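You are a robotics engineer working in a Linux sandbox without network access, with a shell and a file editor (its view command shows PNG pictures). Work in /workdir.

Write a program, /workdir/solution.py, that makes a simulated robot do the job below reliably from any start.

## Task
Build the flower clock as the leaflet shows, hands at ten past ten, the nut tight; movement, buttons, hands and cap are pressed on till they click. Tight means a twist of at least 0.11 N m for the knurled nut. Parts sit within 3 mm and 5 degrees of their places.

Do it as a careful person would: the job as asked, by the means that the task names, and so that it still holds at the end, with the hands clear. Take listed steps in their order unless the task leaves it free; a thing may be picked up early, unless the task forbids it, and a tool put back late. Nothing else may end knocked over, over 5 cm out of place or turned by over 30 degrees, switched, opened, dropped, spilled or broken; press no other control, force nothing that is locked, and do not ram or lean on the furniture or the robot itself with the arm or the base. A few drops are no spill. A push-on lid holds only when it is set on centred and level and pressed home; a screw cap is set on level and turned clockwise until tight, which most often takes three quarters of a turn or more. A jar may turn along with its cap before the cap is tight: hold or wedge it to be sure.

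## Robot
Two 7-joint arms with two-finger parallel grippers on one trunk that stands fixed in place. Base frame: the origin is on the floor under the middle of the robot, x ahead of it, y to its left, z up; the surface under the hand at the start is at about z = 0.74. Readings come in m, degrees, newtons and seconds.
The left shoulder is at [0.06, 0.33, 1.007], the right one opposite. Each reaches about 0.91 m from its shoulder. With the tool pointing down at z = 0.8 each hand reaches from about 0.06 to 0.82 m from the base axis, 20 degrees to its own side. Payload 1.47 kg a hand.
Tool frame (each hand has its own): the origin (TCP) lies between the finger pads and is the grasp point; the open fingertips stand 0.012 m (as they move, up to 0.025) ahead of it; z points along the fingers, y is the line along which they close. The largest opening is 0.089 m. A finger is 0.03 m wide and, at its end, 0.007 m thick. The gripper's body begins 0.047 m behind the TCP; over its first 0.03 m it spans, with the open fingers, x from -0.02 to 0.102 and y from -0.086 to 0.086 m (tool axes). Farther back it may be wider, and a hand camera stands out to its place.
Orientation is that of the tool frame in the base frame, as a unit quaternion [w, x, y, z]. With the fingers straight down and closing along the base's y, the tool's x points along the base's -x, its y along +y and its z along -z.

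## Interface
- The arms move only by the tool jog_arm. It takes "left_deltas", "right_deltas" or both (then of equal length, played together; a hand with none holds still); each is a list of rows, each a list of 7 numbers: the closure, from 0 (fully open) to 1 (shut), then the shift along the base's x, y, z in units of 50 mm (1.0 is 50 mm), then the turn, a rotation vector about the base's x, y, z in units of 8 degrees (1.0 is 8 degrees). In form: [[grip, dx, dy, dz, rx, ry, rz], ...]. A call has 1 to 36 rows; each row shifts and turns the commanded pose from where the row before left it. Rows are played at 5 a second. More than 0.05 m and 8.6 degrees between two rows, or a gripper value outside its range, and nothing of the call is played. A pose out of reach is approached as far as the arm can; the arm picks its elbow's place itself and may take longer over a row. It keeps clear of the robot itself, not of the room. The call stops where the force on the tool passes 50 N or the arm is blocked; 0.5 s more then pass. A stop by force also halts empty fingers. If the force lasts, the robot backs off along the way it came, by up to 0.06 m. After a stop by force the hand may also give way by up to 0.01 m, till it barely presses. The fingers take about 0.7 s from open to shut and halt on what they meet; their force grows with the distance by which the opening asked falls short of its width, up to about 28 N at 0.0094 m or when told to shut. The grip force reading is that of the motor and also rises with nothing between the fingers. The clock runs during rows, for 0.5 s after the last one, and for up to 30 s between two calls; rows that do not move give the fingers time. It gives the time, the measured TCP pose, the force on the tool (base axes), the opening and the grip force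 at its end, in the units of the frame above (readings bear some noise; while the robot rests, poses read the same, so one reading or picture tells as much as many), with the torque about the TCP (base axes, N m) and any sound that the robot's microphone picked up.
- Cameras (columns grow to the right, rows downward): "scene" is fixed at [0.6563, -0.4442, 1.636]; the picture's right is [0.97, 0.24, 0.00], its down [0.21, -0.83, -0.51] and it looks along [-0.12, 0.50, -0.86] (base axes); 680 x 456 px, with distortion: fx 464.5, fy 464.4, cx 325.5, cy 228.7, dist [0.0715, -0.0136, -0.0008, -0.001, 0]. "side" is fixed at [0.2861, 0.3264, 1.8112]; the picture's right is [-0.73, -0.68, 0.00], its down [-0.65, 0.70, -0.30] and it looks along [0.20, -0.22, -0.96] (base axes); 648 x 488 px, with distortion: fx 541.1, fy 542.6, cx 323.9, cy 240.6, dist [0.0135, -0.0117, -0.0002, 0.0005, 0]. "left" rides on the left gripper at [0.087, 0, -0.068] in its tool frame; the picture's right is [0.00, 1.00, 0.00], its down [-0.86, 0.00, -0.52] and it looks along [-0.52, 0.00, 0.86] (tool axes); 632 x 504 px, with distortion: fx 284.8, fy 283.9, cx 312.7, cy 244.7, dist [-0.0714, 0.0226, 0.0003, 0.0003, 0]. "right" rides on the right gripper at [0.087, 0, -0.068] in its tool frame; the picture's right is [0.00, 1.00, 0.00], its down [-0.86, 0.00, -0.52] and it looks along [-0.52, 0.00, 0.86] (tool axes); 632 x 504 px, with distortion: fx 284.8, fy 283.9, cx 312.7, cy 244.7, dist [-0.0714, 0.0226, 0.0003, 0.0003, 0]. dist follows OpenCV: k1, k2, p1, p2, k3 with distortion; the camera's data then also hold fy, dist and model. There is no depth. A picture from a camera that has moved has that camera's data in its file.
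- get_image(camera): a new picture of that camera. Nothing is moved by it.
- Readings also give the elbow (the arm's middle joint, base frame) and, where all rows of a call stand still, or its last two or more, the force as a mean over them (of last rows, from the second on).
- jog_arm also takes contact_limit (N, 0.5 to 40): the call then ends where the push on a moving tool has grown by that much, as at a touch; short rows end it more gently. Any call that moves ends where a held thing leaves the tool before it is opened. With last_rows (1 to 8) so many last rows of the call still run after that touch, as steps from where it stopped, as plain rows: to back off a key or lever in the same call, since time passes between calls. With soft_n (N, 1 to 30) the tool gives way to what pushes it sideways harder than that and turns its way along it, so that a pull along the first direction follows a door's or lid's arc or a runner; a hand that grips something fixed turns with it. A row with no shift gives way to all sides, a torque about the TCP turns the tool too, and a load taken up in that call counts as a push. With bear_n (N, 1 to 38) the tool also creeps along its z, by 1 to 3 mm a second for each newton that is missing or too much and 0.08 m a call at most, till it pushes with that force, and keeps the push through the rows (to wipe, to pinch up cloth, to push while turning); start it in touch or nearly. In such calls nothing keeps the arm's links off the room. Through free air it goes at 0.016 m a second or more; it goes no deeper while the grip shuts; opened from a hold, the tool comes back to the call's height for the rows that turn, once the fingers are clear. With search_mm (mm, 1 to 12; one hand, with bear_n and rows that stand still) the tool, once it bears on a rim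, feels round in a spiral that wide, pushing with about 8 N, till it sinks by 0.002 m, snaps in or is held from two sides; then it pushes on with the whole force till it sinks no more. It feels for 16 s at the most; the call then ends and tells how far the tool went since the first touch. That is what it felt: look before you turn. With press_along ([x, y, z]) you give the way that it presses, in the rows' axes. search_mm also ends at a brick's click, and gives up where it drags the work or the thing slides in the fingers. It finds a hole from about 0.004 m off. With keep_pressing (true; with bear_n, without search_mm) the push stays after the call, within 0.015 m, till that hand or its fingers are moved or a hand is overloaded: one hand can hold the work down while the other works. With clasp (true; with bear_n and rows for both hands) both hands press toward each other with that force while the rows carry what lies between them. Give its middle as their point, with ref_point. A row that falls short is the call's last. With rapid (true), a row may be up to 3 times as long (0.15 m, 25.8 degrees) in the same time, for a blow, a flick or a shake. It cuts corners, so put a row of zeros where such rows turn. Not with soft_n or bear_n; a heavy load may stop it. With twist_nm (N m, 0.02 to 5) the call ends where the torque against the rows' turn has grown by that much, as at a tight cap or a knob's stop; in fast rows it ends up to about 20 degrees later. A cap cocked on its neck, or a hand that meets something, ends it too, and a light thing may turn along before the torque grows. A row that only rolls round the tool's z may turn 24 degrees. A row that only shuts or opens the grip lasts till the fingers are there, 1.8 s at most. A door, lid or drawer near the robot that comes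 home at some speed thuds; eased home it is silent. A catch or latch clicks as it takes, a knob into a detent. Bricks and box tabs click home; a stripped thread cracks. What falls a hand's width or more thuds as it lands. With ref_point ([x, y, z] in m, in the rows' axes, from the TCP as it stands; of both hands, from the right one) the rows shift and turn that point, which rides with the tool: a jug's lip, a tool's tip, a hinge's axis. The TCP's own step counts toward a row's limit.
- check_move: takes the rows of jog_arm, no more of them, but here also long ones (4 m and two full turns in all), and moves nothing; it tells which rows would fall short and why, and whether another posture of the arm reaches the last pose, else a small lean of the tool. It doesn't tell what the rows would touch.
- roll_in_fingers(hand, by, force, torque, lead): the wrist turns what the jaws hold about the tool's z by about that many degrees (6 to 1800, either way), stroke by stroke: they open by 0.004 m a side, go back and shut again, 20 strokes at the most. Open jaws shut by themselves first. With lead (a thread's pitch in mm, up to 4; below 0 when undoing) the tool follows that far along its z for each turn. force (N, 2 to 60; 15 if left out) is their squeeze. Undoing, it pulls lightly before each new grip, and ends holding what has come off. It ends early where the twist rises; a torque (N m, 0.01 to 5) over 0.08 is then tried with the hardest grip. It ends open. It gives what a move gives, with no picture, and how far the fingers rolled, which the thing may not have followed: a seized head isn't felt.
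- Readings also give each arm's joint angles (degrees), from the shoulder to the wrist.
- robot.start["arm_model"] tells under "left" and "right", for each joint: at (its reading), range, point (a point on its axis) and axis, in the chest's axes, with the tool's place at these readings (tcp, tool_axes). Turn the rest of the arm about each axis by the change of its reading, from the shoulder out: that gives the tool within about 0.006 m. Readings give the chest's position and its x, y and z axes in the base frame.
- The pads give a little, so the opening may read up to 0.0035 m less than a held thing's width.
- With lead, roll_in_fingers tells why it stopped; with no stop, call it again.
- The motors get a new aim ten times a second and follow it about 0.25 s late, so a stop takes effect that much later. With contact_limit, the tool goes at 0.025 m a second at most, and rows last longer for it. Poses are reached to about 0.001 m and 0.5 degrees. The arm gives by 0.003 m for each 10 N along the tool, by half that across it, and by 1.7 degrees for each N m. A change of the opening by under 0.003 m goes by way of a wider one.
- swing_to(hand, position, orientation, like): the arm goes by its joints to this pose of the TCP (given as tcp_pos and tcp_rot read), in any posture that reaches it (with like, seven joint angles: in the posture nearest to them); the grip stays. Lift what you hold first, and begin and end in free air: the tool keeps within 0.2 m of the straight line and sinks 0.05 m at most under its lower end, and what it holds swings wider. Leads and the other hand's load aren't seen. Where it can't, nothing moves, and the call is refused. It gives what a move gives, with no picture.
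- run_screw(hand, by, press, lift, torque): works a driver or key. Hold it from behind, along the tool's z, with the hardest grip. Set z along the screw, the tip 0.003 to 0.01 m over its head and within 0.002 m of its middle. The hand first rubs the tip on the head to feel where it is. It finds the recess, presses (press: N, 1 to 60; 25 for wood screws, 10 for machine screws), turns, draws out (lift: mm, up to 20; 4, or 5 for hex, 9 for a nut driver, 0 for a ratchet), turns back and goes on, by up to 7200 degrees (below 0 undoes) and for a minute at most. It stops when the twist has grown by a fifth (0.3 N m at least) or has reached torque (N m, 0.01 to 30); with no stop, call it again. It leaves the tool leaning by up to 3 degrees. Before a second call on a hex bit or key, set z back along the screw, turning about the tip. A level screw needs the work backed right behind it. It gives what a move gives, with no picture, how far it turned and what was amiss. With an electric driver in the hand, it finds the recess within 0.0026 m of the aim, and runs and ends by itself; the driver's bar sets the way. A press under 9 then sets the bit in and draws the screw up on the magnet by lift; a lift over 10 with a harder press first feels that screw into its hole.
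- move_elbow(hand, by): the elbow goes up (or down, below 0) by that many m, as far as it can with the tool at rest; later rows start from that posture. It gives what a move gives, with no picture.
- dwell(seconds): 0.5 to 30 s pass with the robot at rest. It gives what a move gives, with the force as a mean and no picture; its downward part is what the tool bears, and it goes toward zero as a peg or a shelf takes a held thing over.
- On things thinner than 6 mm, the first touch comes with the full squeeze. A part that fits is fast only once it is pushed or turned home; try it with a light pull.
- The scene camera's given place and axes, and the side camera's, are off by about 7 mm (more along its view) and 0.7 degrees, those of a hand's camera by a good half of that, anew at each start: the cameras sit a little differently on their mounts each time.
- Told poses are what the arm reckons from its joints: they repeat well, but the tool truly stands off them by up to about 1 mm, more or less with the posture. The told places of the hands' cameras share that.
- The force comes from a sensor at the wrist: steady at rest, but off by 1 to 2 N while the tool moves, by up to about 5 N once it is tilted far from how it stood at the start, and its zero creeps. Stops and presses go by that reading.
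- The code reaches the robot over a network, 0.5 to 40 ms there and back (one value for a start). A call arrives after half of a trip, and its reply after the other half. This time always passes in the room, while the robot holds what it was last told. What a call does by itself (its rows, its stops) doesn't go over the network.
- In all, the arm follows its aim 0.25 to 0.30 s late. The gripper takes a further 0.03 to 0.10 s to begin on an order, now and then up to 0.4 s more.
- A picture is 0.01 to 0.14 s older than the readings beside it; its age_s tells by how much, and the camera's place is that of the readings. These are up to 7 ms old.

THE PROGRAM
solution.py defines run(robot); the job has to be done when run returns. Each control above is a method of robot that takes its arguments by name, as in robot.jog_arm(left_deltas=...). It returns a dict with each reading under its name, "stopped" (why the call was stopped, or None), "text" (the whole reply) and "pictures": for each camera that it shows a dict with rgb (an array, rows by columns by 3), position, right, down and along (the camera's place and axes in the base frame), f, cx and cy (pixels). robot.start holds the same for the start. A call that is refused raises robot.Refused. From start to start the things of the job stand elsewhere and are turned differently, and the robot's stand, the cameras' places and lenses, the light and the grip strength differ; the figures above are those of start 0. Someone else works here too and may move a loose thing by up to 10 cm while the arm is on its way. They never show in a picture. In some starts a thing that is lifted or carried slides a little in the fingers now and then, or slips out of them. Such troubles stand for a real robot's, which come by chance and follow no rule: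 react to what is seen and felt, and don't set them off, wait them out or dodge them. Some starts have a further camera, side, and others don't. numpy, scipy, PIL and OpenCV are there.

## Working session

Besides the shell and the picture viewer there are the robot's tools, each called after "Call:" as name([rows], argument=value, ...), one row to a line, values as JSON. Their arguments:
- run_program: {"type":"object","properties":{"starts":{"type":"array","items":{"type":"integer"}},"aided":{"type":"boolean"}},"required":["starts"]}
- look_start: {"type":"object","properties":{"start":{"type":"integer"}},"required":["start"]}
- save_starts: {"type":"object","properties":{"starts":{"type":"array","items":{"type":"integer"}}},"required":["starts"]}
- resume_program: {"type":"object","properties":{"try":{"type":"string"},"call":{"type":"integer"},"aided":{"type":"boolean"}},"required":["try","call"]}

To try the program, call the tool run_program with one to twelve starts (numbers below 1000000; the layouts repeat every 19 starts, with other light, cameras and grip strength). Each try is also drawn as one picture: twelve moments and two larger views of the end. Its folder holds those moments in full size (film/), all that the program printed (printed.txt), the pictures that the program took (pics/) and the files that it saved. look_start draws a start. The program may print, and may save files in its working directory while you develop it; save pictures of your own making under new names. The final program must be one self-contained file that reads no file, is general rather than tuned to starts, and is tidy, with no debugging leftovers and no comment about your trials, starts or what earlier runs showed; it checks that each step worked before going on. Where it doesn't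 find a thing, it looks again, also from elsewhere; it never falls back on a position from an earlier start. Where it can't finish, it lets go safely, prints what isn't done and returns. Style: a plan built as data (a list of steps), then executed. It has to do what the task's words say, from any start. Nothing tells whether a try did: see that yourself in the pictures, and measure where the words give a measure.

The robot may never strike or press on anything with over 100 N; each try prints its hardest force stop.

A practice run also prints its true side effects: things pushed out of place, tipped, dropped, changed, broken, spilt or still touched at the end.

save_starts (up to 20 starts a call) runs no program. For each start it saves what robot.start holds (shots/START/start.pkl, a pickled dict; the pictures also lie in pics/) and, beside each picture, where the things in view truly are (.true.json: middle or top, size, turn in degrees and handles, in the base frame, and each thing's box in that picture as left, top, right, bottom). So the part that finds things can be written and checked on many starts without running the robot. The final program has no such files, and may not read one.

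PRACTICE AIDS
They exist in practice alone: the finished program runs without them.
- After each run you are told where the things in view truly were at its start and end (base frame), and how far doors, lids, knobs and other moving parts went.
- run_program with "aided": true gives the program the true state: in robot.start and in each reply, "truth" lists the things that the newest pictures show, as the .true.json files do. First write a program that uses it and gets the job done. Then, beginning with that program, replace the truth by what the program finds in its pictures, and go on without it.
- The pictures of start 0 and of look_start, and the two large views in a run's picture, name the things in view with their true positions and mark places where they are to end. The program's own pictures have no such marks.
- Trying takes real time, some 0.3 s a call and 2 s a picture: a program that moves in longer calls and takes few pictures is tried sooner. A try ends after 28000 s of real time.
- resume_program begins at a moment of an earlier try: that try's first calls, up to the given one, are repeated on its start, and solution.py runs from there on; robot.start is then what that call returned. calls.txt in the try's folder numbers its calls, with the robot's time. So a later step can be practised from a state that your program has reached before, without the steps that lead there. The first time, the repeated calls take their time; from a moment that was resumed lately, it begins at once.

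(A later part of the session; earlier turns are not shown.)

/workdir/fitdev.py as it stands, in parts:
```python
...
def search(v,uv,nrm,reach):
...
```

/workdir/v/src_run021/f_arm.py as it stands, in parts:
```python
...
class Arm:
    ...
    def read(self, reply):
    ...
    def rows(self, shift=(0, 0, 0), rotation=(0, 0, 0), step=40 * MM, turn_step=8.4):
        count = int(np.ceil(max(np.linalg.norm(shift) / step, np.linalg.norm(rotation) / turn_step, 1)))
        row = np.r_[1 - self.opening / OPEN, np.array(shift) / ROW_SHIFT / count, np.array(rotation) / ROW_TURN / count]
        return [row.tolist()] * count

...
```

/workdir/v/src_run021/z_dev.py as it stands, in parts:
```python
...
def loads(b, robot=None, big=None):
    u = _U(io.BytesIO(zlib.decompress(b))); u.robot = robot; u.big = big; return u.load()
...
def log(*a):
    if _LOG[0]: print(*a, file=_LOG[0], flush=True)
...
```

View /workdir/v/a.png

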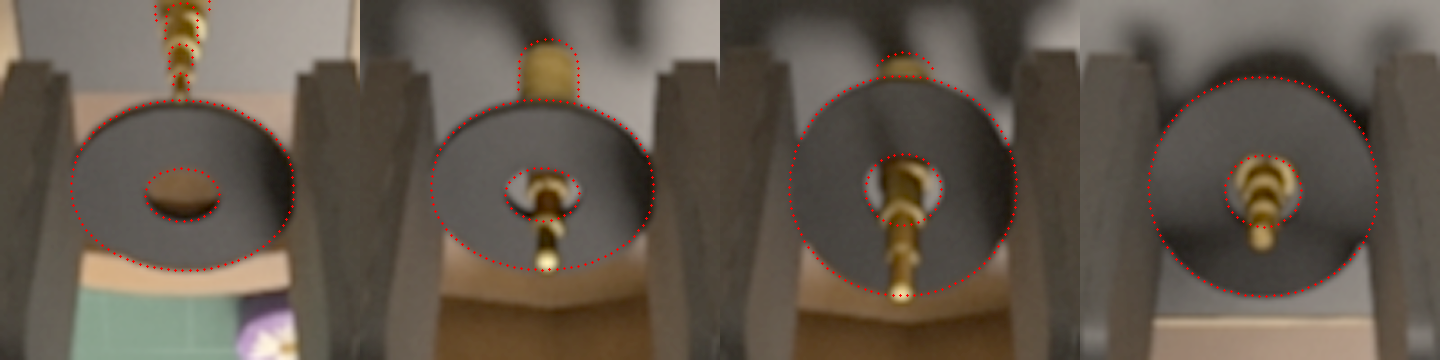

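```bash
cd /workdir; cat > t43.py <<'EOF'
import re,glob,sys,numpy as np
from dv import *
np.set_printoptions(precision=2,suppress=True)
A=[]
for f in sorted(glob.glob(f'runs/{sys.argv[1]}_*/log.txt')):
    plan=None; rows=[]; run=f.split('/')[1]
    for l in open(f):
        if 'get_image' in l: call=int(l.split()[0])
        if 'plan_grasp' in l and 'TROUBLE' not in l: plan=l; pc=call
        if 'grasp.close_on' in l and plan and 'take_in_place' not in l:
            m=re.search(r's: (.*?) \((.*?)\) y.*? t(\S+) s(\S+): (\w+) (\w+) \((.*?)\) yaw (\S+) lean (\S+) in\((.*?)\) ground (\w+)',plan)
            p=np.array(re.search(r'-> \((.*?)\)',l).group(1).split(),float); q=np.array(m.group(7).split(),float)
            b=loads(open(f'runs/{run}/look{pc}.z','rb').read()); arm=b.left if m.group(5)=='left' else b.right
            rows.append(p+arm.bias*1000-q)
    if rows: r=np.array(rows); print(run,len(r),'mean',r.mean(0),'sd',r.std(0),'max',abs(r).max(0))
    print('   ',[re.search(r'miss (\(.*?\))',l).group(1) for l in open(f) if 'seen_at' in l and 'movement' in l and float(re.search(r' s(\d\.\d+)',l).group(1))>.5])
EOF
python t43.py 021
```

```text
021_start10 20 mean [0.18 0.09 0.15] sd [0.39 0.5  0.41] max [1.   1.12 0.95]
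    ['(-0.7 -0.1 0.7)']
    []
021_start12 24 mean [ 0.11 -0.14  0.04] sd [0.47 0.41 0.57] max [0.99 0.89 1.17]
    ['(-1.0 -0.1 -0.1)']
021_start14 20 mean [ 0.02 -0.07  0.07] sd [0.41 0.35 0.41] max [0.76 0.63 1.17]
    ['(0.2 -0.0 0.5)']
021_start16 19 mean [0.3  0.03 0.11] sd [0.45 0.32 0.43] max [1.05 0.68 1.02]
    ['(-1.1 -0.0 -0.3)']
021_start6 24 mean [-0.04 -0.07  0.39] sd [0.4  0.37 0.79] max [0.98 0.83 3.34]
    ['(-0.2 -0.0 0.2)']
021_start8 21 mean [0.19 0.05 0.25] sd [0.49 0.57 0.44] max [1.23 1.35 1.11]
    ['(0.2 0.1 0.5)']
021_start9 20 mean [ 0.18 -0.18  0.14] sd [0.49 0.38 0.5 ] max [1.2  0.75 1.45]
    ['(-1.2 -0.0 -0.6)']
```

```bash
cd /workdir; for k in "rubber washer" dial "brass washer" nut "hour hand" "minute hand" cap; do echo "$k: $(grep -h "seen_at.*: $k" runs/021_*/log.txt | grep -E " s(0.[5-9]|1)" | sed -E 's/.*miss (\(.*\) y[-0-9.]*).*/\1/' | tr '\n' ' ')"; done; for s in 6 8 9 10 14 16; do X="see_clock|see_load|line_up" ./L 021_start$s "=== step 1 " 0 24 | grep -A8 -E "bring.feel" | grep -E "gap|wiggle " | cut -c1-40 | tr '\n' ' '; echo; done
```

```text
rubber washer: (0.1 0.2 0.2) y0.0 (-0.1 -0.4 1.2) y0.0 (0.1 -0.2 0.4) y0.0 (-0.1 -0.2 1.4) y-0.0 (0.1 0.0 0.3) y-0.0 (0.1 -0.1 0.6) y-0.0 (0.0 0.2 0.9) y0.0 
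dial: (-0.1 0.4 0.5) y0.2 (0.3 0.0 0.4) y-0.0 (0.5 0.5 0.1) y-0.2 (0.2 0.2 0.0) y-0.2 (0.2 0.1 0.3) y-0.5 (-0.4 0.0 0.3) y-0.5 (0.5 0.2 -0.0) y-0.3 
brass washer: (-0.1 -0.4 -1.0) y0.0 (-0.3 -0.3 0.8) y-0.0 (-0.1 -0.2 0.8) y0.0 (-0.2 -0.6 1.0) y0.0 (-0.4 -0.1 1.4) y-0.0 (-0.2 -0.1 0.4) y-0.0 (-0.1 -0.0 0.7) y0.0 
nut: (0.3 -0.2 -1.0) y0.0 (-0.2 0.0 0.1) y0.0 (-0.1 -0.1 -0.4) y0.0 (-0.2 -0.5 -0.9) y-0.0 (-0.3 -0.3 -1.2) y0.0 (0.4 0.2 -0.2) y-0.0 (-0.3 -0.5 -0.3) y0.0 (-0.1 -0.5 -0.1) y0.0 (-0.3 -0.5 7.5) y0.0 (0.0 -0.4 8.3) y0.0 
hour hand: (0.1 -0.5 -0.6) y-0.4 (-0.8 0.2 -0.6) y0.2 (-0.7 0.5 -0.6) y-0.2 (-0.7 -0.0 -0.4) y0.5 
minute hand: (0.3 0.5 0.3) y0.0 (0.2 -0.6 0.1) y0.9 (-0.5 -0.5 0.4) y1.0 (0.6 -0.5 0.6) y-0.9 
cap: (0.1 0.1 -2.3) y0.0 (0.3 -0.4 0.4) y-0.0 (-0.2 -0.0 -0.7) y-0.0 
 gap: 17.6 off (-0.1 0.6 17.6)  gap: 6.4 off (-0.4 -0.2 6.4) 
 gap: 17.2 off (-0.3 1.1 17.2)  gap: 6.4 off (0.4 0.1 6.4) 
 gap: 22.1 off (0.6 0.1 22.1)  gap: 14.7 off (-0.0 -0.5 14.7) 51 94s l wiggle 32r d(-0.0 0.0 0.0) cl4.  gap: 13.5 off (0.3 -0.3 13.5) 
 gap: 21.5 off (0.5 1.1 21.5)  gap: 6.4 off (-0.4 -0.2 6.4) 
 gap: 17.9 off (-0.6 0.7 17.9)  gap: 16.7 off (1.1 0.2 16.7) 56 105s r wiggle 32r d(-0.0 0.0 0.0) cl4  gap: 15.6 off (0.5 -0.4 15.6)  gap: 6.5 off (0.5 -0.5 6.5) 
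 gap: 17.6 off (-0.4 0.3 17.6)  gap: 13.5 off (-0.4 -0.3 13.5) 56 98s r wiggle 32r d(-0.0 0.0 0.0) cl4.  gap: 13.0 off (-0.5 -0.3 13.0)  gap: 6.1 off (-0.3 -0.2 6.1) 
```

```bash
cd /workdir; X="see_clock|open_to|find_clock|travel 1r|seen_at" W=180 ./L 021_start14 "=== step 15 " 0 42;  X="see_clock|open_to|find_clock|travel 1r|seen_at" W=180 ./L 021_start14 "=== step 9 " 0 9; X="see_clock|open_to|find_clock|travel 1r|seen_at" W=180 ./L 021_start16 "=== step 12 " 0 9
```

```text
=== step 15 pink button at 10 after call 405
 plan_grasp: pink button (334.0 -281.9 743.1) y144.2 t28.5 s0.90: right CARRY (322.3 -281.8 769.9) yaw 179 lean 24 in(-0.2 0.0 29.2) ground True play 0.006
406 599s r travel 14r d(-175.0 -377.9 2.6) a24 -> (323.3 -282.0 843.6) F[-0.2,-0.5,-0.2] Tz0.03 w35.5 g0.0 q-52,58 
408 601s r inspect.travel 5r d(-30.0 -50.0 10.0) -> (318.5 -291.9 846.0) F[0.2,-0.4,0.3] Tz0.03 w35.5 g0.0 q-70,58 
409 602s r inspect.swing.travel 3r d(0.0 0.0 63.7) -> (318.5 -292.3 909.6) F[0.0,-0.5,0.2] Tz0.04 w35.5 g0.0 q-49,61 
410 swing_to REFUSED it found no way there; nothing moved
411 603s r inspect.travel 3r d(-25.1 -39.7 -56.0) -> (303.8 -316.0 876.9) F[0.2,-0.6,0.5] Tz0.04 w35.5 g0.0 q-61,51 
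 inspect: TROUBLE the arm fell short
414 606s r look_from.swing.travel 2r d(0.0 0.0 32.8) -> (304.5 -316.0 909.3) F[0.0,-0.6,0.1] Tz0.05 w88.5 g0.0 q-48,54 
415 611s r look_from.swing.swing swing_to #90 -> (532.3 20.3 948.2) F[0.1,-0.8,0.1] w88.5 g0.1 q1,-120 
 plan_grasp: pink button (334.6 -280.0 744.3) y-167.8 t29.2 s0.90: right CARRY (322.9 -280.5 769.9) yaw -177 lean 24 in(0.3 0.0 28.2) ground True play 0.006
418 617s r travel 21r d(-208.4 -299.1 -104.9) a154 -> (338.0 -261.7 851.2) F[0.5,-0.3,0.5] Tz0.03 w35.9 g0.0 q20,-14 
419 618s r swing.travel 3r d(0.0 0.0 58.4) -> (337.7 -261.1 910.4) F[0.1,-0.6,0.0] Tz0.04 w35.9 g0.0 q18,-13 
420 619s r swing.swing swing_to #91 -> (322.7 -280.8 909.2) F[0.3,-0.5,0.3] Tz0.04 w35.9 g0.0 q25,-8 
421 622s r travel 3r d(1.3 0.3 -65.5) -> (324.0 -280.0 844.0) F[0.1,-0.7,0.1] Tz0.04 w35.9 g0.0 q-59,57 
423 623s r inspect.travel 3r d(-30.0 -50.0 10.0) -> (318.8 -290.7 847.4) F[-0.1,-1.0,0.0] Tz0.06 w35.9 g0.1 q-71,54 
424 624s r inspect.swing.travel 3r d(0.0 0.0 62.1) -> (318.4 -291.2 909.4) F[0.1,-0.8,-0.1] Tz0.05 w35.9 g0.1 q-49,56 
425 swing_to REFUSED it found no way there; nothing moved
426 625s r inspect.travel 3r d(-24.1 -38.8 -55.3) -> (304.3 -316.9 874.4) F[0.3,-0.9,0.4] Tz0.06 w35.9 g0.1 q-63,47 
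 inspect: TROUBLE the arm fell short
429 628s r look_from.swing.travel 2r d(0.0 0.0 35.1) -> (304.4 -316.8 908.7) F[-0.1,-0.9,-0.2] Tz0.06 w88.9 g0.2 q-49,50 
430 632s r look_from.swing.swing swing_to #92 -> (532.4 19.9 948.1) F[0.1,-0.5,0.0] w88.9 g0.0 q0,-120 
 plan_grasp: pink button (334.5 -280.2 743.8) y167.8 t28.5 s0.89: right CARRY (328.0 -280.7 773.6) yaw -176 lean 12 in(12.5 0.0 27.8) ground True play 0.006
433 638s r travel 21r d(-203.2 -300.6 -106.6) a153 -> (328.3 -280.3 842.9) F[0.7,-0.3,0.5] w35.9 g0.0 q-12,8 
435 640s r inspect.travel 5r d(-30.0 -50.0 10.0) -> (298.0 -329.6 852.3) F[0.4,-0.3,0.1] w35.9 g0.0 q-18,5 
 inspect: pink button (334.5 -280.2 743.8) y167.8 t28.5 s0.89 -> pink button (335.4 -279.8 746.7) y167.7 t29.3 s0.89
 plan_grasp: pink button (335.4 -279.8 746.7) y167.7 t29.3 s0.89: right CARRY (328.8 -280.4 776.5) yaw -175 lean 12 in(12.6 -0.0 27.7) ground True play 0.006
437 642s r grasp.travel 3r d(31.9 49.0 -9.6) a1 -> (330.9 -280.9 842.8) F[0.2,-0.8,0.3] w35.9 g0.0 q-14,8 
438 643s r grasp.move 4r d(-1.0 0.3 -52.8) -> (329.2 -281.0 790.0) F[0.4,-0.5,0.5] Tz-0.02 w35.9 g0.1 q-15,6 
439 646s r grasp.feel 10r d(0.7 0.4 -18.0) cl2.0 -> (329.7 -280.5 773.6) F[0.1,-0.6,0.3] w35.9 g0.0 q-15,5 STOP10 the force on the tool change 
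440 646s r grasp.shift 2r d(0.0 0.0 1.5) -> (329.9 -280.7 775.8) F[0.3,-0.9,0.2] Tz-0.02 w35.9 g0.0 q-15,5 
441 648s r grasp.close_on 1r d(0.0 0.0 0.0) -> (329.9 -280.7 775.7) F[0.2,-0.7,-0.1] Tz-0.02 w23.0 g26.7 q-15,5 
442 650s r set_down.travel 11r d(77.5 170.5 74.9) a11 -> (407.1 -109.9 850.3) F[0.2,-0.9,-0.1] Tz-0.05 w23.0 g26.8 q-4,20 
444 652s r set_down.move 4r d(0.2 -0.2 -47.6) -> (407.5 -110.6 803.0) F[0.2,-0.7,0.3] Tz-0.05 w23.0 g27.1 q-4,19 
445 654s r set_down.feel 10r d(0.0 0.0 -26.0) cl2.0 -> (407.9 -110.3 783.3) F[0.3,-0.8,0.2] Tz-0.03 w23.0 g26.9 q-4,18 STOP9 
 plan_grasp: pink button (408.4 -110.2 753.3) y164.5 t0.0 s2.00: right grip (408.4 -110.2 781.2) yaw 180 lean 0 in(0.0 0.0 27.9) ground False play 0.006
447 658s r travel 9r d(1.5 -0.1 59.0) a22 -> (409.4 -109.8 842.4) F[0.2,-0.6,0.0] w35.9 g0.0 q-3,32 
 inspect: pink button (408.4 -110.2 753.3) y164.5 t0.0 s2.00 -> pink button (406.2 -109.9 748.8) y-0.0 t0.0 s0.96
 plan_grasp: pink button (406.2 -109.9 748.8) y-0.0 t0.0 s0.96: right grip (406.2 -109.9 776.7) yaw 180 lean 0 in(-0.0 0.0 27.9) ground False play 0.006
449 659s r grasp.travel 2r d(-2.2 -0.3 -1.3) -> (407.1 -110.5 841.0) F[0.4,-0.8,-0.1] w35.9 g0.2 q-3,33 
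450 660s r grasp.move 4r d(0.1 0.4 -50.6) a1 -> (407.3 -110.2 790.6) F[-0.2,-0.8,-0.1] w35.9 g0.1 q-2,31 
451 663s r grasp.feel 9r d(-0.1 0.1 -14.2) cl2.0 -> (406.9 -110.0 776.5) F[0.2,-0.4,0.1] Tz0.02 w35.9 g0.0 q-2,31 
452 664s r grasp.close_on 1r d(0.0 0.0 0.0) -> (406.9 -110.0 776.6) F[0.3,-0.3,0.5] w24.2 g27.2 q-2,31 
=== step 9 purple button at 4 after call 291
 plan_grasp: purple button (347.0 113.0 748.9) y-0.0 t0.0 s0.94: right grip (347.0 113.0 776.8) yaw 180 lean 0 in(0.0 0.0 27.9) ground False play 0.006
292 439s r travel 9r d(-147.2 160.5 1.6) a2 -> (347.7 112.8 842.4) F[0.1,-0.6,-0.2] w35.5 g0.0 q-31,46 
 inspect: purple button (347.0 113.0 748.9) y-0.0 t0.0 s0.94 -> purple button (344.1 113.9 748.8) y-0.0 t0.0 s0.94
 plan_grasp: purple button (344.1 113.9 748.8) y-0.0 t0.0 s0.94: right grip (344.1 113.9 776.7) yaw 180 lean 0 in(0.0 0.0 27.9) ground False play 0.006
294 440s r grasp.travel 2r d(-2.6 0.7 -1.2) -> (345.3 113.6 841.2) F[-0.2,-0.6,0.3] Tz0.02 w35.5 g0.0 q-31,46 
295 442s r grasp.move 4r d(-0.3 0.0 -50.8) -> (344.6 113.5 790.0) F[0.0,-0.5,0.4] w35.5 g0.0 q-28,44 
296 444s r grasp.feel 8r d(0.4 0.1 -13.6) cl2.0 -> (345.5 113.4 777.6) F[-0.1,-0.8,0.0] Tz0.02 w35.5 g0.2 q-27,43 
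297 445s r grasp.close_on 1r d(0.0 0.0 0.0) -> (345.4 113.4 777.5) F[0.0,-0.6,0.0] w0.0 g21.9 q-27,44 
299 448s r travel 6r d(0.0 0.0 63.7) -> (345.9 113.0 840.7) F[0.3,-0.2,0.0] w8.2 g0.0 q-30,47 
=== step 12 blue button at 7 after call 342
 plan_grasp: blue button (505.8 -39.4 749.8) y-0.0 t0.0 s0.93: right grip (505.8 -39.4 777.7) yaw -75 lean 0 in(0.0 -0.0 27.9) ground False play 0.006
343 512s r travel 3r d(-70.6 -11.7 0.5) a1 -> (506.7 -40.5 842.0) F[-0.1,0.1,0.3] w35.5 g0.0 q28,-63 
 inspect: blue button (505.8 -39.4 749.8) y-0.0 t0.0 s0.93 -> blue button (505.1 -39.7 749.7) y0.0 t0.0 s0.89
 plan_grasp: blue button (505.1 -39.7 749.7) y0.0 t0.0 s0.89: right grip (505.1 -39.7 777.6) yaw -75 lean 0 in(0.0 0.0 27.9) ground False play 0.006
345 514s r grasp.travel 2r d(-0.8 1.1 -0.3) -> (506.4 -38.1 841.9) F[-0.5,-0.1,0.3] w35.5 g0.0 q28,-62 
346 515s r grasp.move 4r d(-0.5 -1.2 -50.8) -> (504.8 -39.5 790.8) F[-0.4,-0.1,0.3] w35.5 g0.1 q25,-60 
347 517s r grasp.feel 8r d(1.1 0.2 -13.7) cl2.0 -> (506.9 -39.6 777.8) F[-0.3,-0.1,0.4] w35.5 g0.1 q24,-59 
348 518s r grasp.close_on 1r d(0.0 0.0 0.0) -> (506.8 -39.6 777.8) F[-0.3,0.0,0.2] w0.0 g16.1 q24,-59 
350 521s r travel 6r d(0.0 0.0 64.0) -> (506.3 -39.6 841.3) F[-0.3,0.0,0.3] w8.0 g0.0 q27,-62 
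```

```bash
cd /workdir; grep -H -E "inspect.*: cap" runs/021_*/log.txt runs/019_start0/log.txt | grep -v None | sed -E 's/:.*-> / /' | cut -c1-100;  for s in 6 8 9 10 11 12 14 16; do echo "$s: $(grep -A30 -E "survey [0-9]" runs/021_start$s/log.txt | grep -E "^      " | awk '{k=$1; s=$NF; printf "%s:%s ", substr(k,1,4), substr(s,2)}')"; done; grep -c get_image runs/021_*/log.txt | tr '\n' ' '
```

```text
runs/021_start10/log.txt cap (728.5 114.2 740.3) y0.0 t0.0 s0.77
runs/021_start12/log.txt cap (689.4 -35.5 748.8) y0.0 t0.0 s0.61
runs/021_start6/log.txt cap (726.5 276.7 749.1) y0.0 t0.0 s0.77
runs/019_start0/log.txt cap (360.3 145.0 740.2) y0.0 t0.0 s0.88
6: dial:0.96 move:0.88 yell:0.98 blue:0.97 bras:0.92 pink:0.98 blue:0.96 rubb:0.48 hour:0.95 pink:0.94 minu:0.88 rubb:0.58 rubb:0.49 blue:0.98 pink:0.98 bras:0.95 cap:0.95 purp:0.72 rubb:0.59 yell:0.98 rubb:0.95 purp:0.94 yell:0.86 purp:0.82 rubb:0.57 rubb:0.56 
8: dial:0.99 move:0.96 pink:0.99 yell:0.98 yell:0.84 purp:0.80 rubb:0.62 purp:1.00 blue:1.00 minu:0.94 hour:0.92 pink:0.87 pink:1.00 blue:1.00 cap:0.97 bras:0.97 nut:0.95 rubb:0.81 rubb:0.64 rubb:0.53 yell:1.00 purp:0.97 blue:0.91 rubb:0.90 rubb:0.61 rubb:0.53 cap:0.50 cap:0.46 
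9: dial:0.96 move:0.92 bras:1.00 rubb:0.91 bras:0.50 pink:0.97 blue:0.95 purp:0.72 pink:1.00 purp:0.97 hour:0.94 yell:0.94 minu:0.89 pink:1.00 blue:1.00 rubb:0.47 yell:1.00 nut:0.96 yell:0.90 blue:0.82 purp:0.57 rubb:0.56 
10: dial:0.97 move:0.85 bras:0.98 rubb:0.88 yell:1.00 purp:0.88 purp:0.86 purp:0.61 yell:1.00 pink:1.00 pink:1.00 minu:0.93 hour:0.90 blue:1.00 pink:0.93 yell:1.00 nut:0.97 blue:0.93 blue:0.81 rubb:0.51 rubb:0.46 
11: dial:0.99 move:0.82 nut:1.00 bras:0.93 nut:0.55 bras:0.94 rubb:0.52 rubb:0.46 yell:1.00 blue:1.00 blue:1.00 purp:0.97 minu:0.94 hour:0.93 purp:0.90 rubb:0.58 rubb:0.56 rubb:0.55 rubb:0.54 pink:1.00 pink:1.00 yell:0.98 pink:0.98 rubb:0.83 rubb:0.54 purp:0.97 blue:0.97 cap:0.94 rubb:0.66 rubb:0.51 
12: dial:1.00 move:0.85 bras:0.96 yell:0.95 purp:0.95 purp:0.93 blue:0.90 pink:0.86 blue:0.91 hour:0.89 minu:0.89 cap:0.83 purp:0.78 pink:0.97 yell:0.91 pink:0.88 cap:0.76 rubb:0.61 rubb:1.00 yell:0.98 blue:0.93 nut:0.84 
14: dial:0.99 move:0.94 bras:1.00 pink:1.00 yell:0.95 blue:0.86 pink:0.85 rubb:0.48 yell:1.00 blue:0.98 minu:0.95 hour:0.90 pink:1.00 purp:0.98 bras:0.93 rubb:0.61 blue:1.00 rubb:0.96 yell:0.90 purp:0.90 cap:0.69 cap:0.60 purp:0.56 
16: dial:1.00 move:0.93 nut:0.93 cap:0.90 purp:1.00 blue:0.97 purp:0.96 purp:0.73 rubb:0.50 yell:0.96 blue:0.93 yell:0.90 minu:0.90 hour:0.84 pink:0.62 bras:0.98 blue:0.98 yell:0.96 rubb:0.91 nut:0.56 rubb:0.53 pink:1.00 pink:0.98 
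runs/021_start10/log.txt:108 runs/021_start11/log.txt:386 runs/021_start12/log.txt:132 runs/021_start14/log.txt:111 runs/021_start16/log.txt:122 runs/021_start6/log.txt:156 runs/021_start8/log.txt:108 runs/021_start9/log.txt:140 
```

```bash
cd /workdir && wc -l src/*.py && cat src/a_head.py src/b_view.py
```

```text
  104 src/a_head.py
  211 src/b_view.py
  146 src/c_parts.py
   73 src/d_gripper.py
  302 src/e_scene.py
  204 src/f_arm.py
  141 src/g_planner.py
  535 src/h_builder.py
   48 src/i_plan.py
  120 src/z_dev.py
 1884 total
"""Builds the flower clock: movement, washers, dial, nut, twelve buttons, two hands and the cap.

Every part is found with the hand cameras by fitting its known shape to the edges in the pictures.
The job is a list of steps (make_plan); each step is carried out, checked and, if need be, repeated.
Lengths are in metres, angles in degrees, forces in newtons.
"""
import copy
import itertools
import re
from dataclasses import dataclass, replace
from functools import cached_property

import cv2
import numpy as np
from scipy.spatial.transform import Rotation

MM = 0.001
UP = np.array([0.0, 0.0, 1.0])


# ---------------------------------------------------------------- geometry

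def unit(v):
    v = np.asarray(v, float)
    return v / max(np.linalg.norm(v), 1e-12)


def wrap(angle):
    return (angle + 180.0) % 360.0 - 180.0


def heading(angle):
    return np.array([np.cos(np.radians(angle)), np.sin(np.radians(angle)), 0.0])


def azimuth(v):
    return float(np.degrees(np.arctan2(v[1], v[0])))


def flat(v):
    return float(np.hypot(v[0], v[1]))


def turn(rotation_vector):
    return cv2.Rodrigues(np.radians(np.asarray(rotation_vector, float)))[0]


def turn_of(matrix):
    return Rotation.from_matrix(matrix).as_rotvec(degrees=True)


class Pose:
    """A rigid frame: origin p, axes in the columns of R."""

    def __init__(self, p=(0, 0, 0), R=None):
        self.p = np.array(p, float)
        self.R = np.eye(3) if R is None else np.array(R, float)

    @classmethod
    def level(cls, p, yaw=0.0):
        return cls(p, turn(UP * yaw))

    def __call__(self, points):
        return np.asarray(points, float) @ self.R.T + self.p

    def __mul__(self, other):
        return Pose(self(other.p), self.R @ other.R)

    def inverse(self):
        return Pose(-self.R.T @ self.p, self.R.T)

    def shifted(self, by):
        return Pose(self.p + by, self.R)

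    def nudged(self, step):
        """Shifted by step[:3] and turned about its origin by step[3:], both in the outer axes."""
        return Pose(self.p + step[:3], turn(step[3:]) @ self.R)

    def levelled(self):
        """Set upright by the shortest turn."""
        return Pose(self.p, turn(unit(np.cross(self.R[:, 2], UP)) * self.tilt) @ self.R)

    @property
    def yaw(self):
        return azimuth(self.R[:, 0])

    @property
    def tilt(self):
        return float(np.degrees(np.arccos(np.clip(self.R[2, 2], -1, 1))))


def circle(radius, z=0.0, centre=(0, 0), count=72):
    a = np.linspace(0, 2 * np.pi, count, endpoint=False)
    return np.c_[centre[0] + radius * np.cos(a), centre[1] + radius * np.sin(a), np.full(count, z)]


def lathe(profile, centre=(0, 0), count=72):
    """Points of a round body; profile lists (radius, height) in mm."""
    return np.vstack([circle(r * MM, z * MM, centre, count) for r, z in profile])


def box(xs, ys, zs):
    """Corners of a box whose bounds are given in mm."""
    return np.array([(x, y, z) for x in xs for y in ys for z in zs]) * MM


# ---------------------------------------------------------------- pictures

MAT_RGB = np.array([85.0, 115.0, 99.0])
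COLOURS = {  # ranges of hue, saturation and value, in a picture scaled so that the mat has MAT_RGB
    "mat": (138, 168, 0.16, 0.5, 0.1, 9), "dark": (0, 360, 0, 0.16, 0, 0.44), "red": (-10, 11, 0.4, 1, 0.25, 9),
    "wood": (22, 34, 0.3, 0.65, 0.2, 9), "brass": (35, 52, 0.42, 1, 0.15, 9), "yellow": (39, 66, 0.28, 1, 0.2, 9),
    "purple": (252, 295, 0.13, 1, 0.15, 9), "pink": (322, 358, 0.12, 0.4, 0.35, 9), "blue": (192, 230, 0.15, 1, 0.2, 9),
    "brown": (6, 23, 0.14, 0.45, 0.15, 0.65), "green": (100, 136, 0.16, 0.6, 0.15, 0.7),
    "cream": (20, 80, 0.055, 0.25, 0.45, 9), "glare": (0, 360, 0, 0.4, 0.9, 9), "white": (0, 360, 0, 0.17, 0.55, 9),
    "pansy": (-70, 33, 0.18, 0.55, 0.2, 9), "slate": (195, 320, 0.04, 0.25, 0.25, 9), "rose": (300, 348, 0.2, 1, 0.2, 9),
    "umber": (-40, 70, 0, 0.38, 0, 0.33), "chestnut": (10, 26, 0.3, 0.62, 0.05, 0.34),
}


class View:
    """One picture with the pose of its camera, and a mask of what is hidden in it."""

    def __init__(self, picture, correction=Pose()):
        self.rgb = np.ascontiguousarray(picture["rgb"])
        u, _, vt = np.linalg.svd(np.array([picture["right"], picture["down"], picture["along"]]).T)
        self.told = Pose(picture["position"], u @ vt)
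        self.camera = self.told * correction
        self.focal = np.array([picture["f"], picture.get("fy", picture["f"])])
        self.centre = np.array([picture["cx"], picture["cy"]])
        self.distortion = np.array(picture.get("dist", np.zeros(5)), float)
        self.smooth = cv2.GaussianBlur(self.rgb.astype(np.float32), (0, 0), 0.7)
        self.hidden = np.zeros(self.rgb.shape[:2], np.uint8)
        self.colour_masks = {}

    @cached_property
    def hsv(self):
        hue, saturation, value = cv2.split(cv2.cvtColor(self.smooth[::4, ::4] / 255, cv2.COLOR_RGB2HSV))
        mat = self.smooth[::4, ::4][(abs(hue - 147) < 33) & (saturation > 0.17) & (value > 0.15)]
        gain = MAT_RGB / np.median(mat, axis=0) if len(mat) > 150 else 1.0
        return cv2.cvtColor((self.smooth * gain / 255).astype(np.float32), cv2.COLOR_RGB2HSV)

    @cached_property
    def gradient(self):
        shade = np.log(self.smooth + 25)
        return np.dstack([cv2.Sobel(shade, cv2.CV_32F, dx, 1 - dx) / 8 for dx in (1, 0)])

    def coloured(self, names):
        """A mask of the pixels that have one of the colours, given as words."""
        if names not in self.colour_masks:
            mask = np.zeros_like(self.hidden)
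            for name in names.split():
                low, high = np.array(COLOURS[name][::2], float), np.array(COLOURS[name][1::2], float)
                mask |= cv2.inRange(self.hsv, low, high) | cv2.inRange(self.hsv, low + (360, 0, 0), high + (360, 0, 0))
            self.colour_masks[names] = mask & 1
        return self.colour_masks[names]

    def scale(self, point):
        """Pixels per metre at a point."""
        return self.focal[0] / max((point - self.camera.p) @ self.camera.R[:, 2], 0.02)

    def project(self, points):
        """Pixels of points; those behind the camera or far to its side land outside the picture."""
        q = (np.asarray(points, float) - self.camera.p) @ self.camera.R
        depth = np.maximum(q[..., 2], 1e-3)
        x, y = q[..., 0] / depth, q[..., 1] / depth
        k1, k2, p1, p2, k3 = self.distortion
        r = np.minimum(x * x + y * y, 3.0)
        bent = [x * k + 2 * p1 * x * y + p2 * (r + 2 * x * x), y * k + p1 * (r + 2 * y * y) + 2 * p2 * x * y]
        return np.clip(np.stack(bent, -1), -20, 20) * self.focal + self.centre

    def on_plane(self, pixel, point, normal=UP):
        """Where a pixel's ray meets the plane through a point."""
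        plain = (np.array(pixel, float).reshape(1, 1, 2) - self.centre) / self.focal
        ray = self.camera.R @ np.append(cv2.undistortPoints(plain, np.eye(3), self.distortion), 1.0)
        return self.camera.p + ray * ((point - self.camera.p) @ normal) / (ray @ normal)

    def shows(self, pixels, hidden=None):
        """Which of the pixels lie inside the picture and are not hidden."""
        hidden = self.hidden if hidden is None else hidden
        column, row = np.moveaxis(np.round(pixels).astype(int), -1, 0)
        inside = (column > 3) & (row > 3) & (column < hidden.shape[1] - 4) & (row < hidden.shape[0] - 4)
        return inside & (hidden[row * inside, column * inside] == 0)

    def cover(self, mask, solid, margin):
        """Marks in mask what a convex solid hides, widened by margin pixels."""
        hull = cv2.convexHull(np.round(self.project(solid) * 8).astype(np.int32))
        cv2.fillConvexPoly(mask, hull, 1, shift=3)
        cv2.polylines(mask, [hull], True, 1, 2 * margin + 1, shift=3)

    def mask(self, solids, margin=0):
        mask = np.zeros_like(self.hidden)
        for solid in solids:
            self.cover(mask, solid, margin)
        return mask

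    def outline(self, solids, behind=()):
        """Points on the outlines of convex solids (listed from front to back) that are not hidden
        behind other solids, their pixels, and the outward normals there."""
        hidden = self.hidden | self.mask(behind, 2)
        found = [(np.zeros((0, 3)), np.zeros((0, 2)), np.zeros((0, 2)))]
        for solid in solids:
            q = (solid - self.camera.p) @ self.camera.R
            if q[:, 2].min() < 0.02:
                continue
            plain = (q[:, :2] / q[:, 2:] * self.focal).astype(np.float32)
            a = cv2.convexHull(plain, returnPoints=False).ravel()
            b = np.roll(a, -1)
            lengths = np.maximum(np.linalg.norm(plain[b] - plain[a], axis=1), 1e-6)
            ends = np.cumsum(lengths)
            count = int(np.clip(ends[-1] / 2, 8, 300))
            along = (np.arange(count) + 0.5) * ends[-1] / count
            k = np.minimum(np.searchsorted(ends, along), len(a) - 1)
            side = solid[b[k]] - solid[a[k]]
            points = solid[b[k]] - side * ((ends[k] - along) / lengths[k])[:, None]
            pixels = self.project(points)
            tangents = self.project(points + 0.01 * side) - pixels
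            normals = tangents[:, ::-1] * [1, -1] / np.maximum(np.linalg.norm(tangents, axis=1), 1e-9)[:, None]
            seen = self.shows(pixels, hidden)
            found.append((points[seen], pixels[seen], normals[seen]))
            self.cover(hidden, solid, 1)
        return [np.vstack(column) for column in zip(*found)]

    def edges(self, pixels, normals, reach):
        """Along each normal: the distance to the likeliest edge, its contrast, and whether it gets brighter."""
        t = np.arange(-reach - 1.5, reach + 1.6, 0.5)
        profile = sample(self.smooth, pixels[:, None] + normals[:, None] * t[:, None], cv2.INTER_CUBIC)
        change = profile[:, 2:] - profile[:, :-2]
        slope, t = np.linalg.norm(change, axis=2), t[1:-1]
        peak = (slope[:, 1:-1] >= slope[:, :-2]) & (slope[:, 1:-1] >= slope[:, 2:])
        merit = peak * np.sqrt(slope[:, 1:-1]) * np.exp(-(t[1:-1] / reach) ** 2)
        i, k = np.arange(len(pixels)), merit.argmax(1) + 1
        before, top, after = slope[i, k - 1], slope[i, k], slope[i, k + 1]
        distance = t[k] + np.clip(0.25 * (before - after) / np.minimum(before - 2 * top + after, -1e-6), -0.5, 0.5)
        return distance, top * (merit.max(1) > 0), np.sign(change[i, k].sum(1))

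    def best_shift(self, pixels, normals, radius):
        """The shift of an outline, up to radius pixels, that lays most of it on edges; and how much (0 to 1)."""
        every = slice(None, None, 1 + len(pixels) // 160)
        pixels, normals = pixels[every], normals[every].astype(np.float32)
        steps = np.arange(-radius, radius + 1)
        shifts = np.stack(np.meshgrid(steps, steps), -1).reshape(-1, 2)
        moved = np.clip(np.round(pixels).astype(int) + shifts[:, None], 0, np.array(self.hidden.shape[::-1]) - 1)
        g = self.gradient[moved[..., 1], moved[..., 0]]
        across = np.linalg.norm(g[..., :3] * normals[:, :1] + g[..., 3:] * normals[:, 1:], axis=2)
        along = np.linalg.norm(g[..., :3] * normals[:, 1:] - g[..., 3:] * normals[:, :1], axis=2)
        excess = np.maximum(across - 1.5 * along, 0)
        score = (excess / (excess + 0.06)).mean(1)
        best = np.argmax(score * (1 - 0.1 * (shifts ** 2).sum(1) / max(radius, 1) ** 2))
        return shifts[best], float(score[best])


def sample(image, pixels, how=cv2.INTER_LINEAR):
    pixels = np.asarray(pixels, np.float32)
    return cv2.remap(image, pixels[..., 0], pixels[..., 1], how, borderMode=cv2.BORDER_REPLICATE)


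class Fit:
    """The pose at which a shape's outlines lie on the edges of the views, near a guess.

    spread gives the guess's doubt: three lengths and three angles along the given axes.
    support is the share of the visible outline that found an edge, count its number of points.
    """

    def __init__(self, views, shape, guess, spread, axes=np.eye(3), behind=(), reaches=(4, 3, 2, 2, 1.5)):
        scale = np.zeros((7, 7))
        scale[:3, :3], scale[3:6, 3:6], scale[6, 6] = axes * spread[:3], axes * spread[3:], 0.3
        state = np.zeros(7)
        self.pose, self.support, self.count, self.bloom = guess, 0.0, 0, 0.0
        for reach in reaches:
            rows, misses, weights = self.measure(views, [self.pose(solid) for solid in shape], behind, reach)
            if len(misses) < 8:
                self.support = 0.0
                return
            slope = rows @ scale
            misses = misses + slope[:, :6] @ state[:6]
            for _ in range(5):
                w = weights / (1 + ((misses - slope @ state) / (0.25 * reach)) ** 2) / 0.6 ** 2
                normal = slope.T @ (slope * w[:, None]) + np.eye(7)
                state = np.linalg.solve(normal, slope.T @ (w * misses))
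            self.pose = guess.nudged((scale @ state)[:6])
            self.support = float(np.mean((np.abs(misses - slope @ state) < 0.8) & (weights > 0.2)))
            self.count, self.bloom = len(misses), state[6] * scale[6, 6]

    def measure(self, views, solids, behind, reach):
        """For each outline point: how a shift, a turn and the bloom of bright areas move it across
        the outline, how far the edge lies from it, and how much that edge counts."""
        rows, misses, weights = [np.zeros((0, 7))], [np.zeros(0)], [np.zeros(0)]
        for view in views:
            points, pixels, normals = view.outline(solids, behind)
            if len(points) == 0:
                continue
            distance, contrast, brighter = view.edges(pixels, normals, reach)
            shift = np.stack([((view.project(points + 1e-5 * e) - pixels) * normals).sum(1) / 1e-5
                              for e in np.eye(3)], 1)
            rows.append(np.c_[shift, np.radians(np.cross(points - self.pose.p, shift)), -brighter])
            misses.append(distance)
            weights.append(np.clip((contrast - 2) / 12, 0, 1))
        return np.vstack(rows), np.concatenate(misses), np.concatenate(weights)


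def roughly(view, shape, guesses, radius, behind=(), normal=UP):
    """Of the guesses, each shifted across normal by up to radius pixels, the one that lies best on edges."""
    best, best_score = guesses[0], 0.0
    for guess in guesses:
        points, pixels, normals = view.outline([guess(solid) for solid in shape], behind)
        if len(points) < 8:
            continue
        shift, score = view.best_shift(pixels, normals, radius)
        if score > best_score:
            middle = points.mean(0)
            moved = view.on_plane(view.project(middle) + shift, middle, normal)
            best, best_score = guess.shifted(moved - middle), score
    return best, best_score
```

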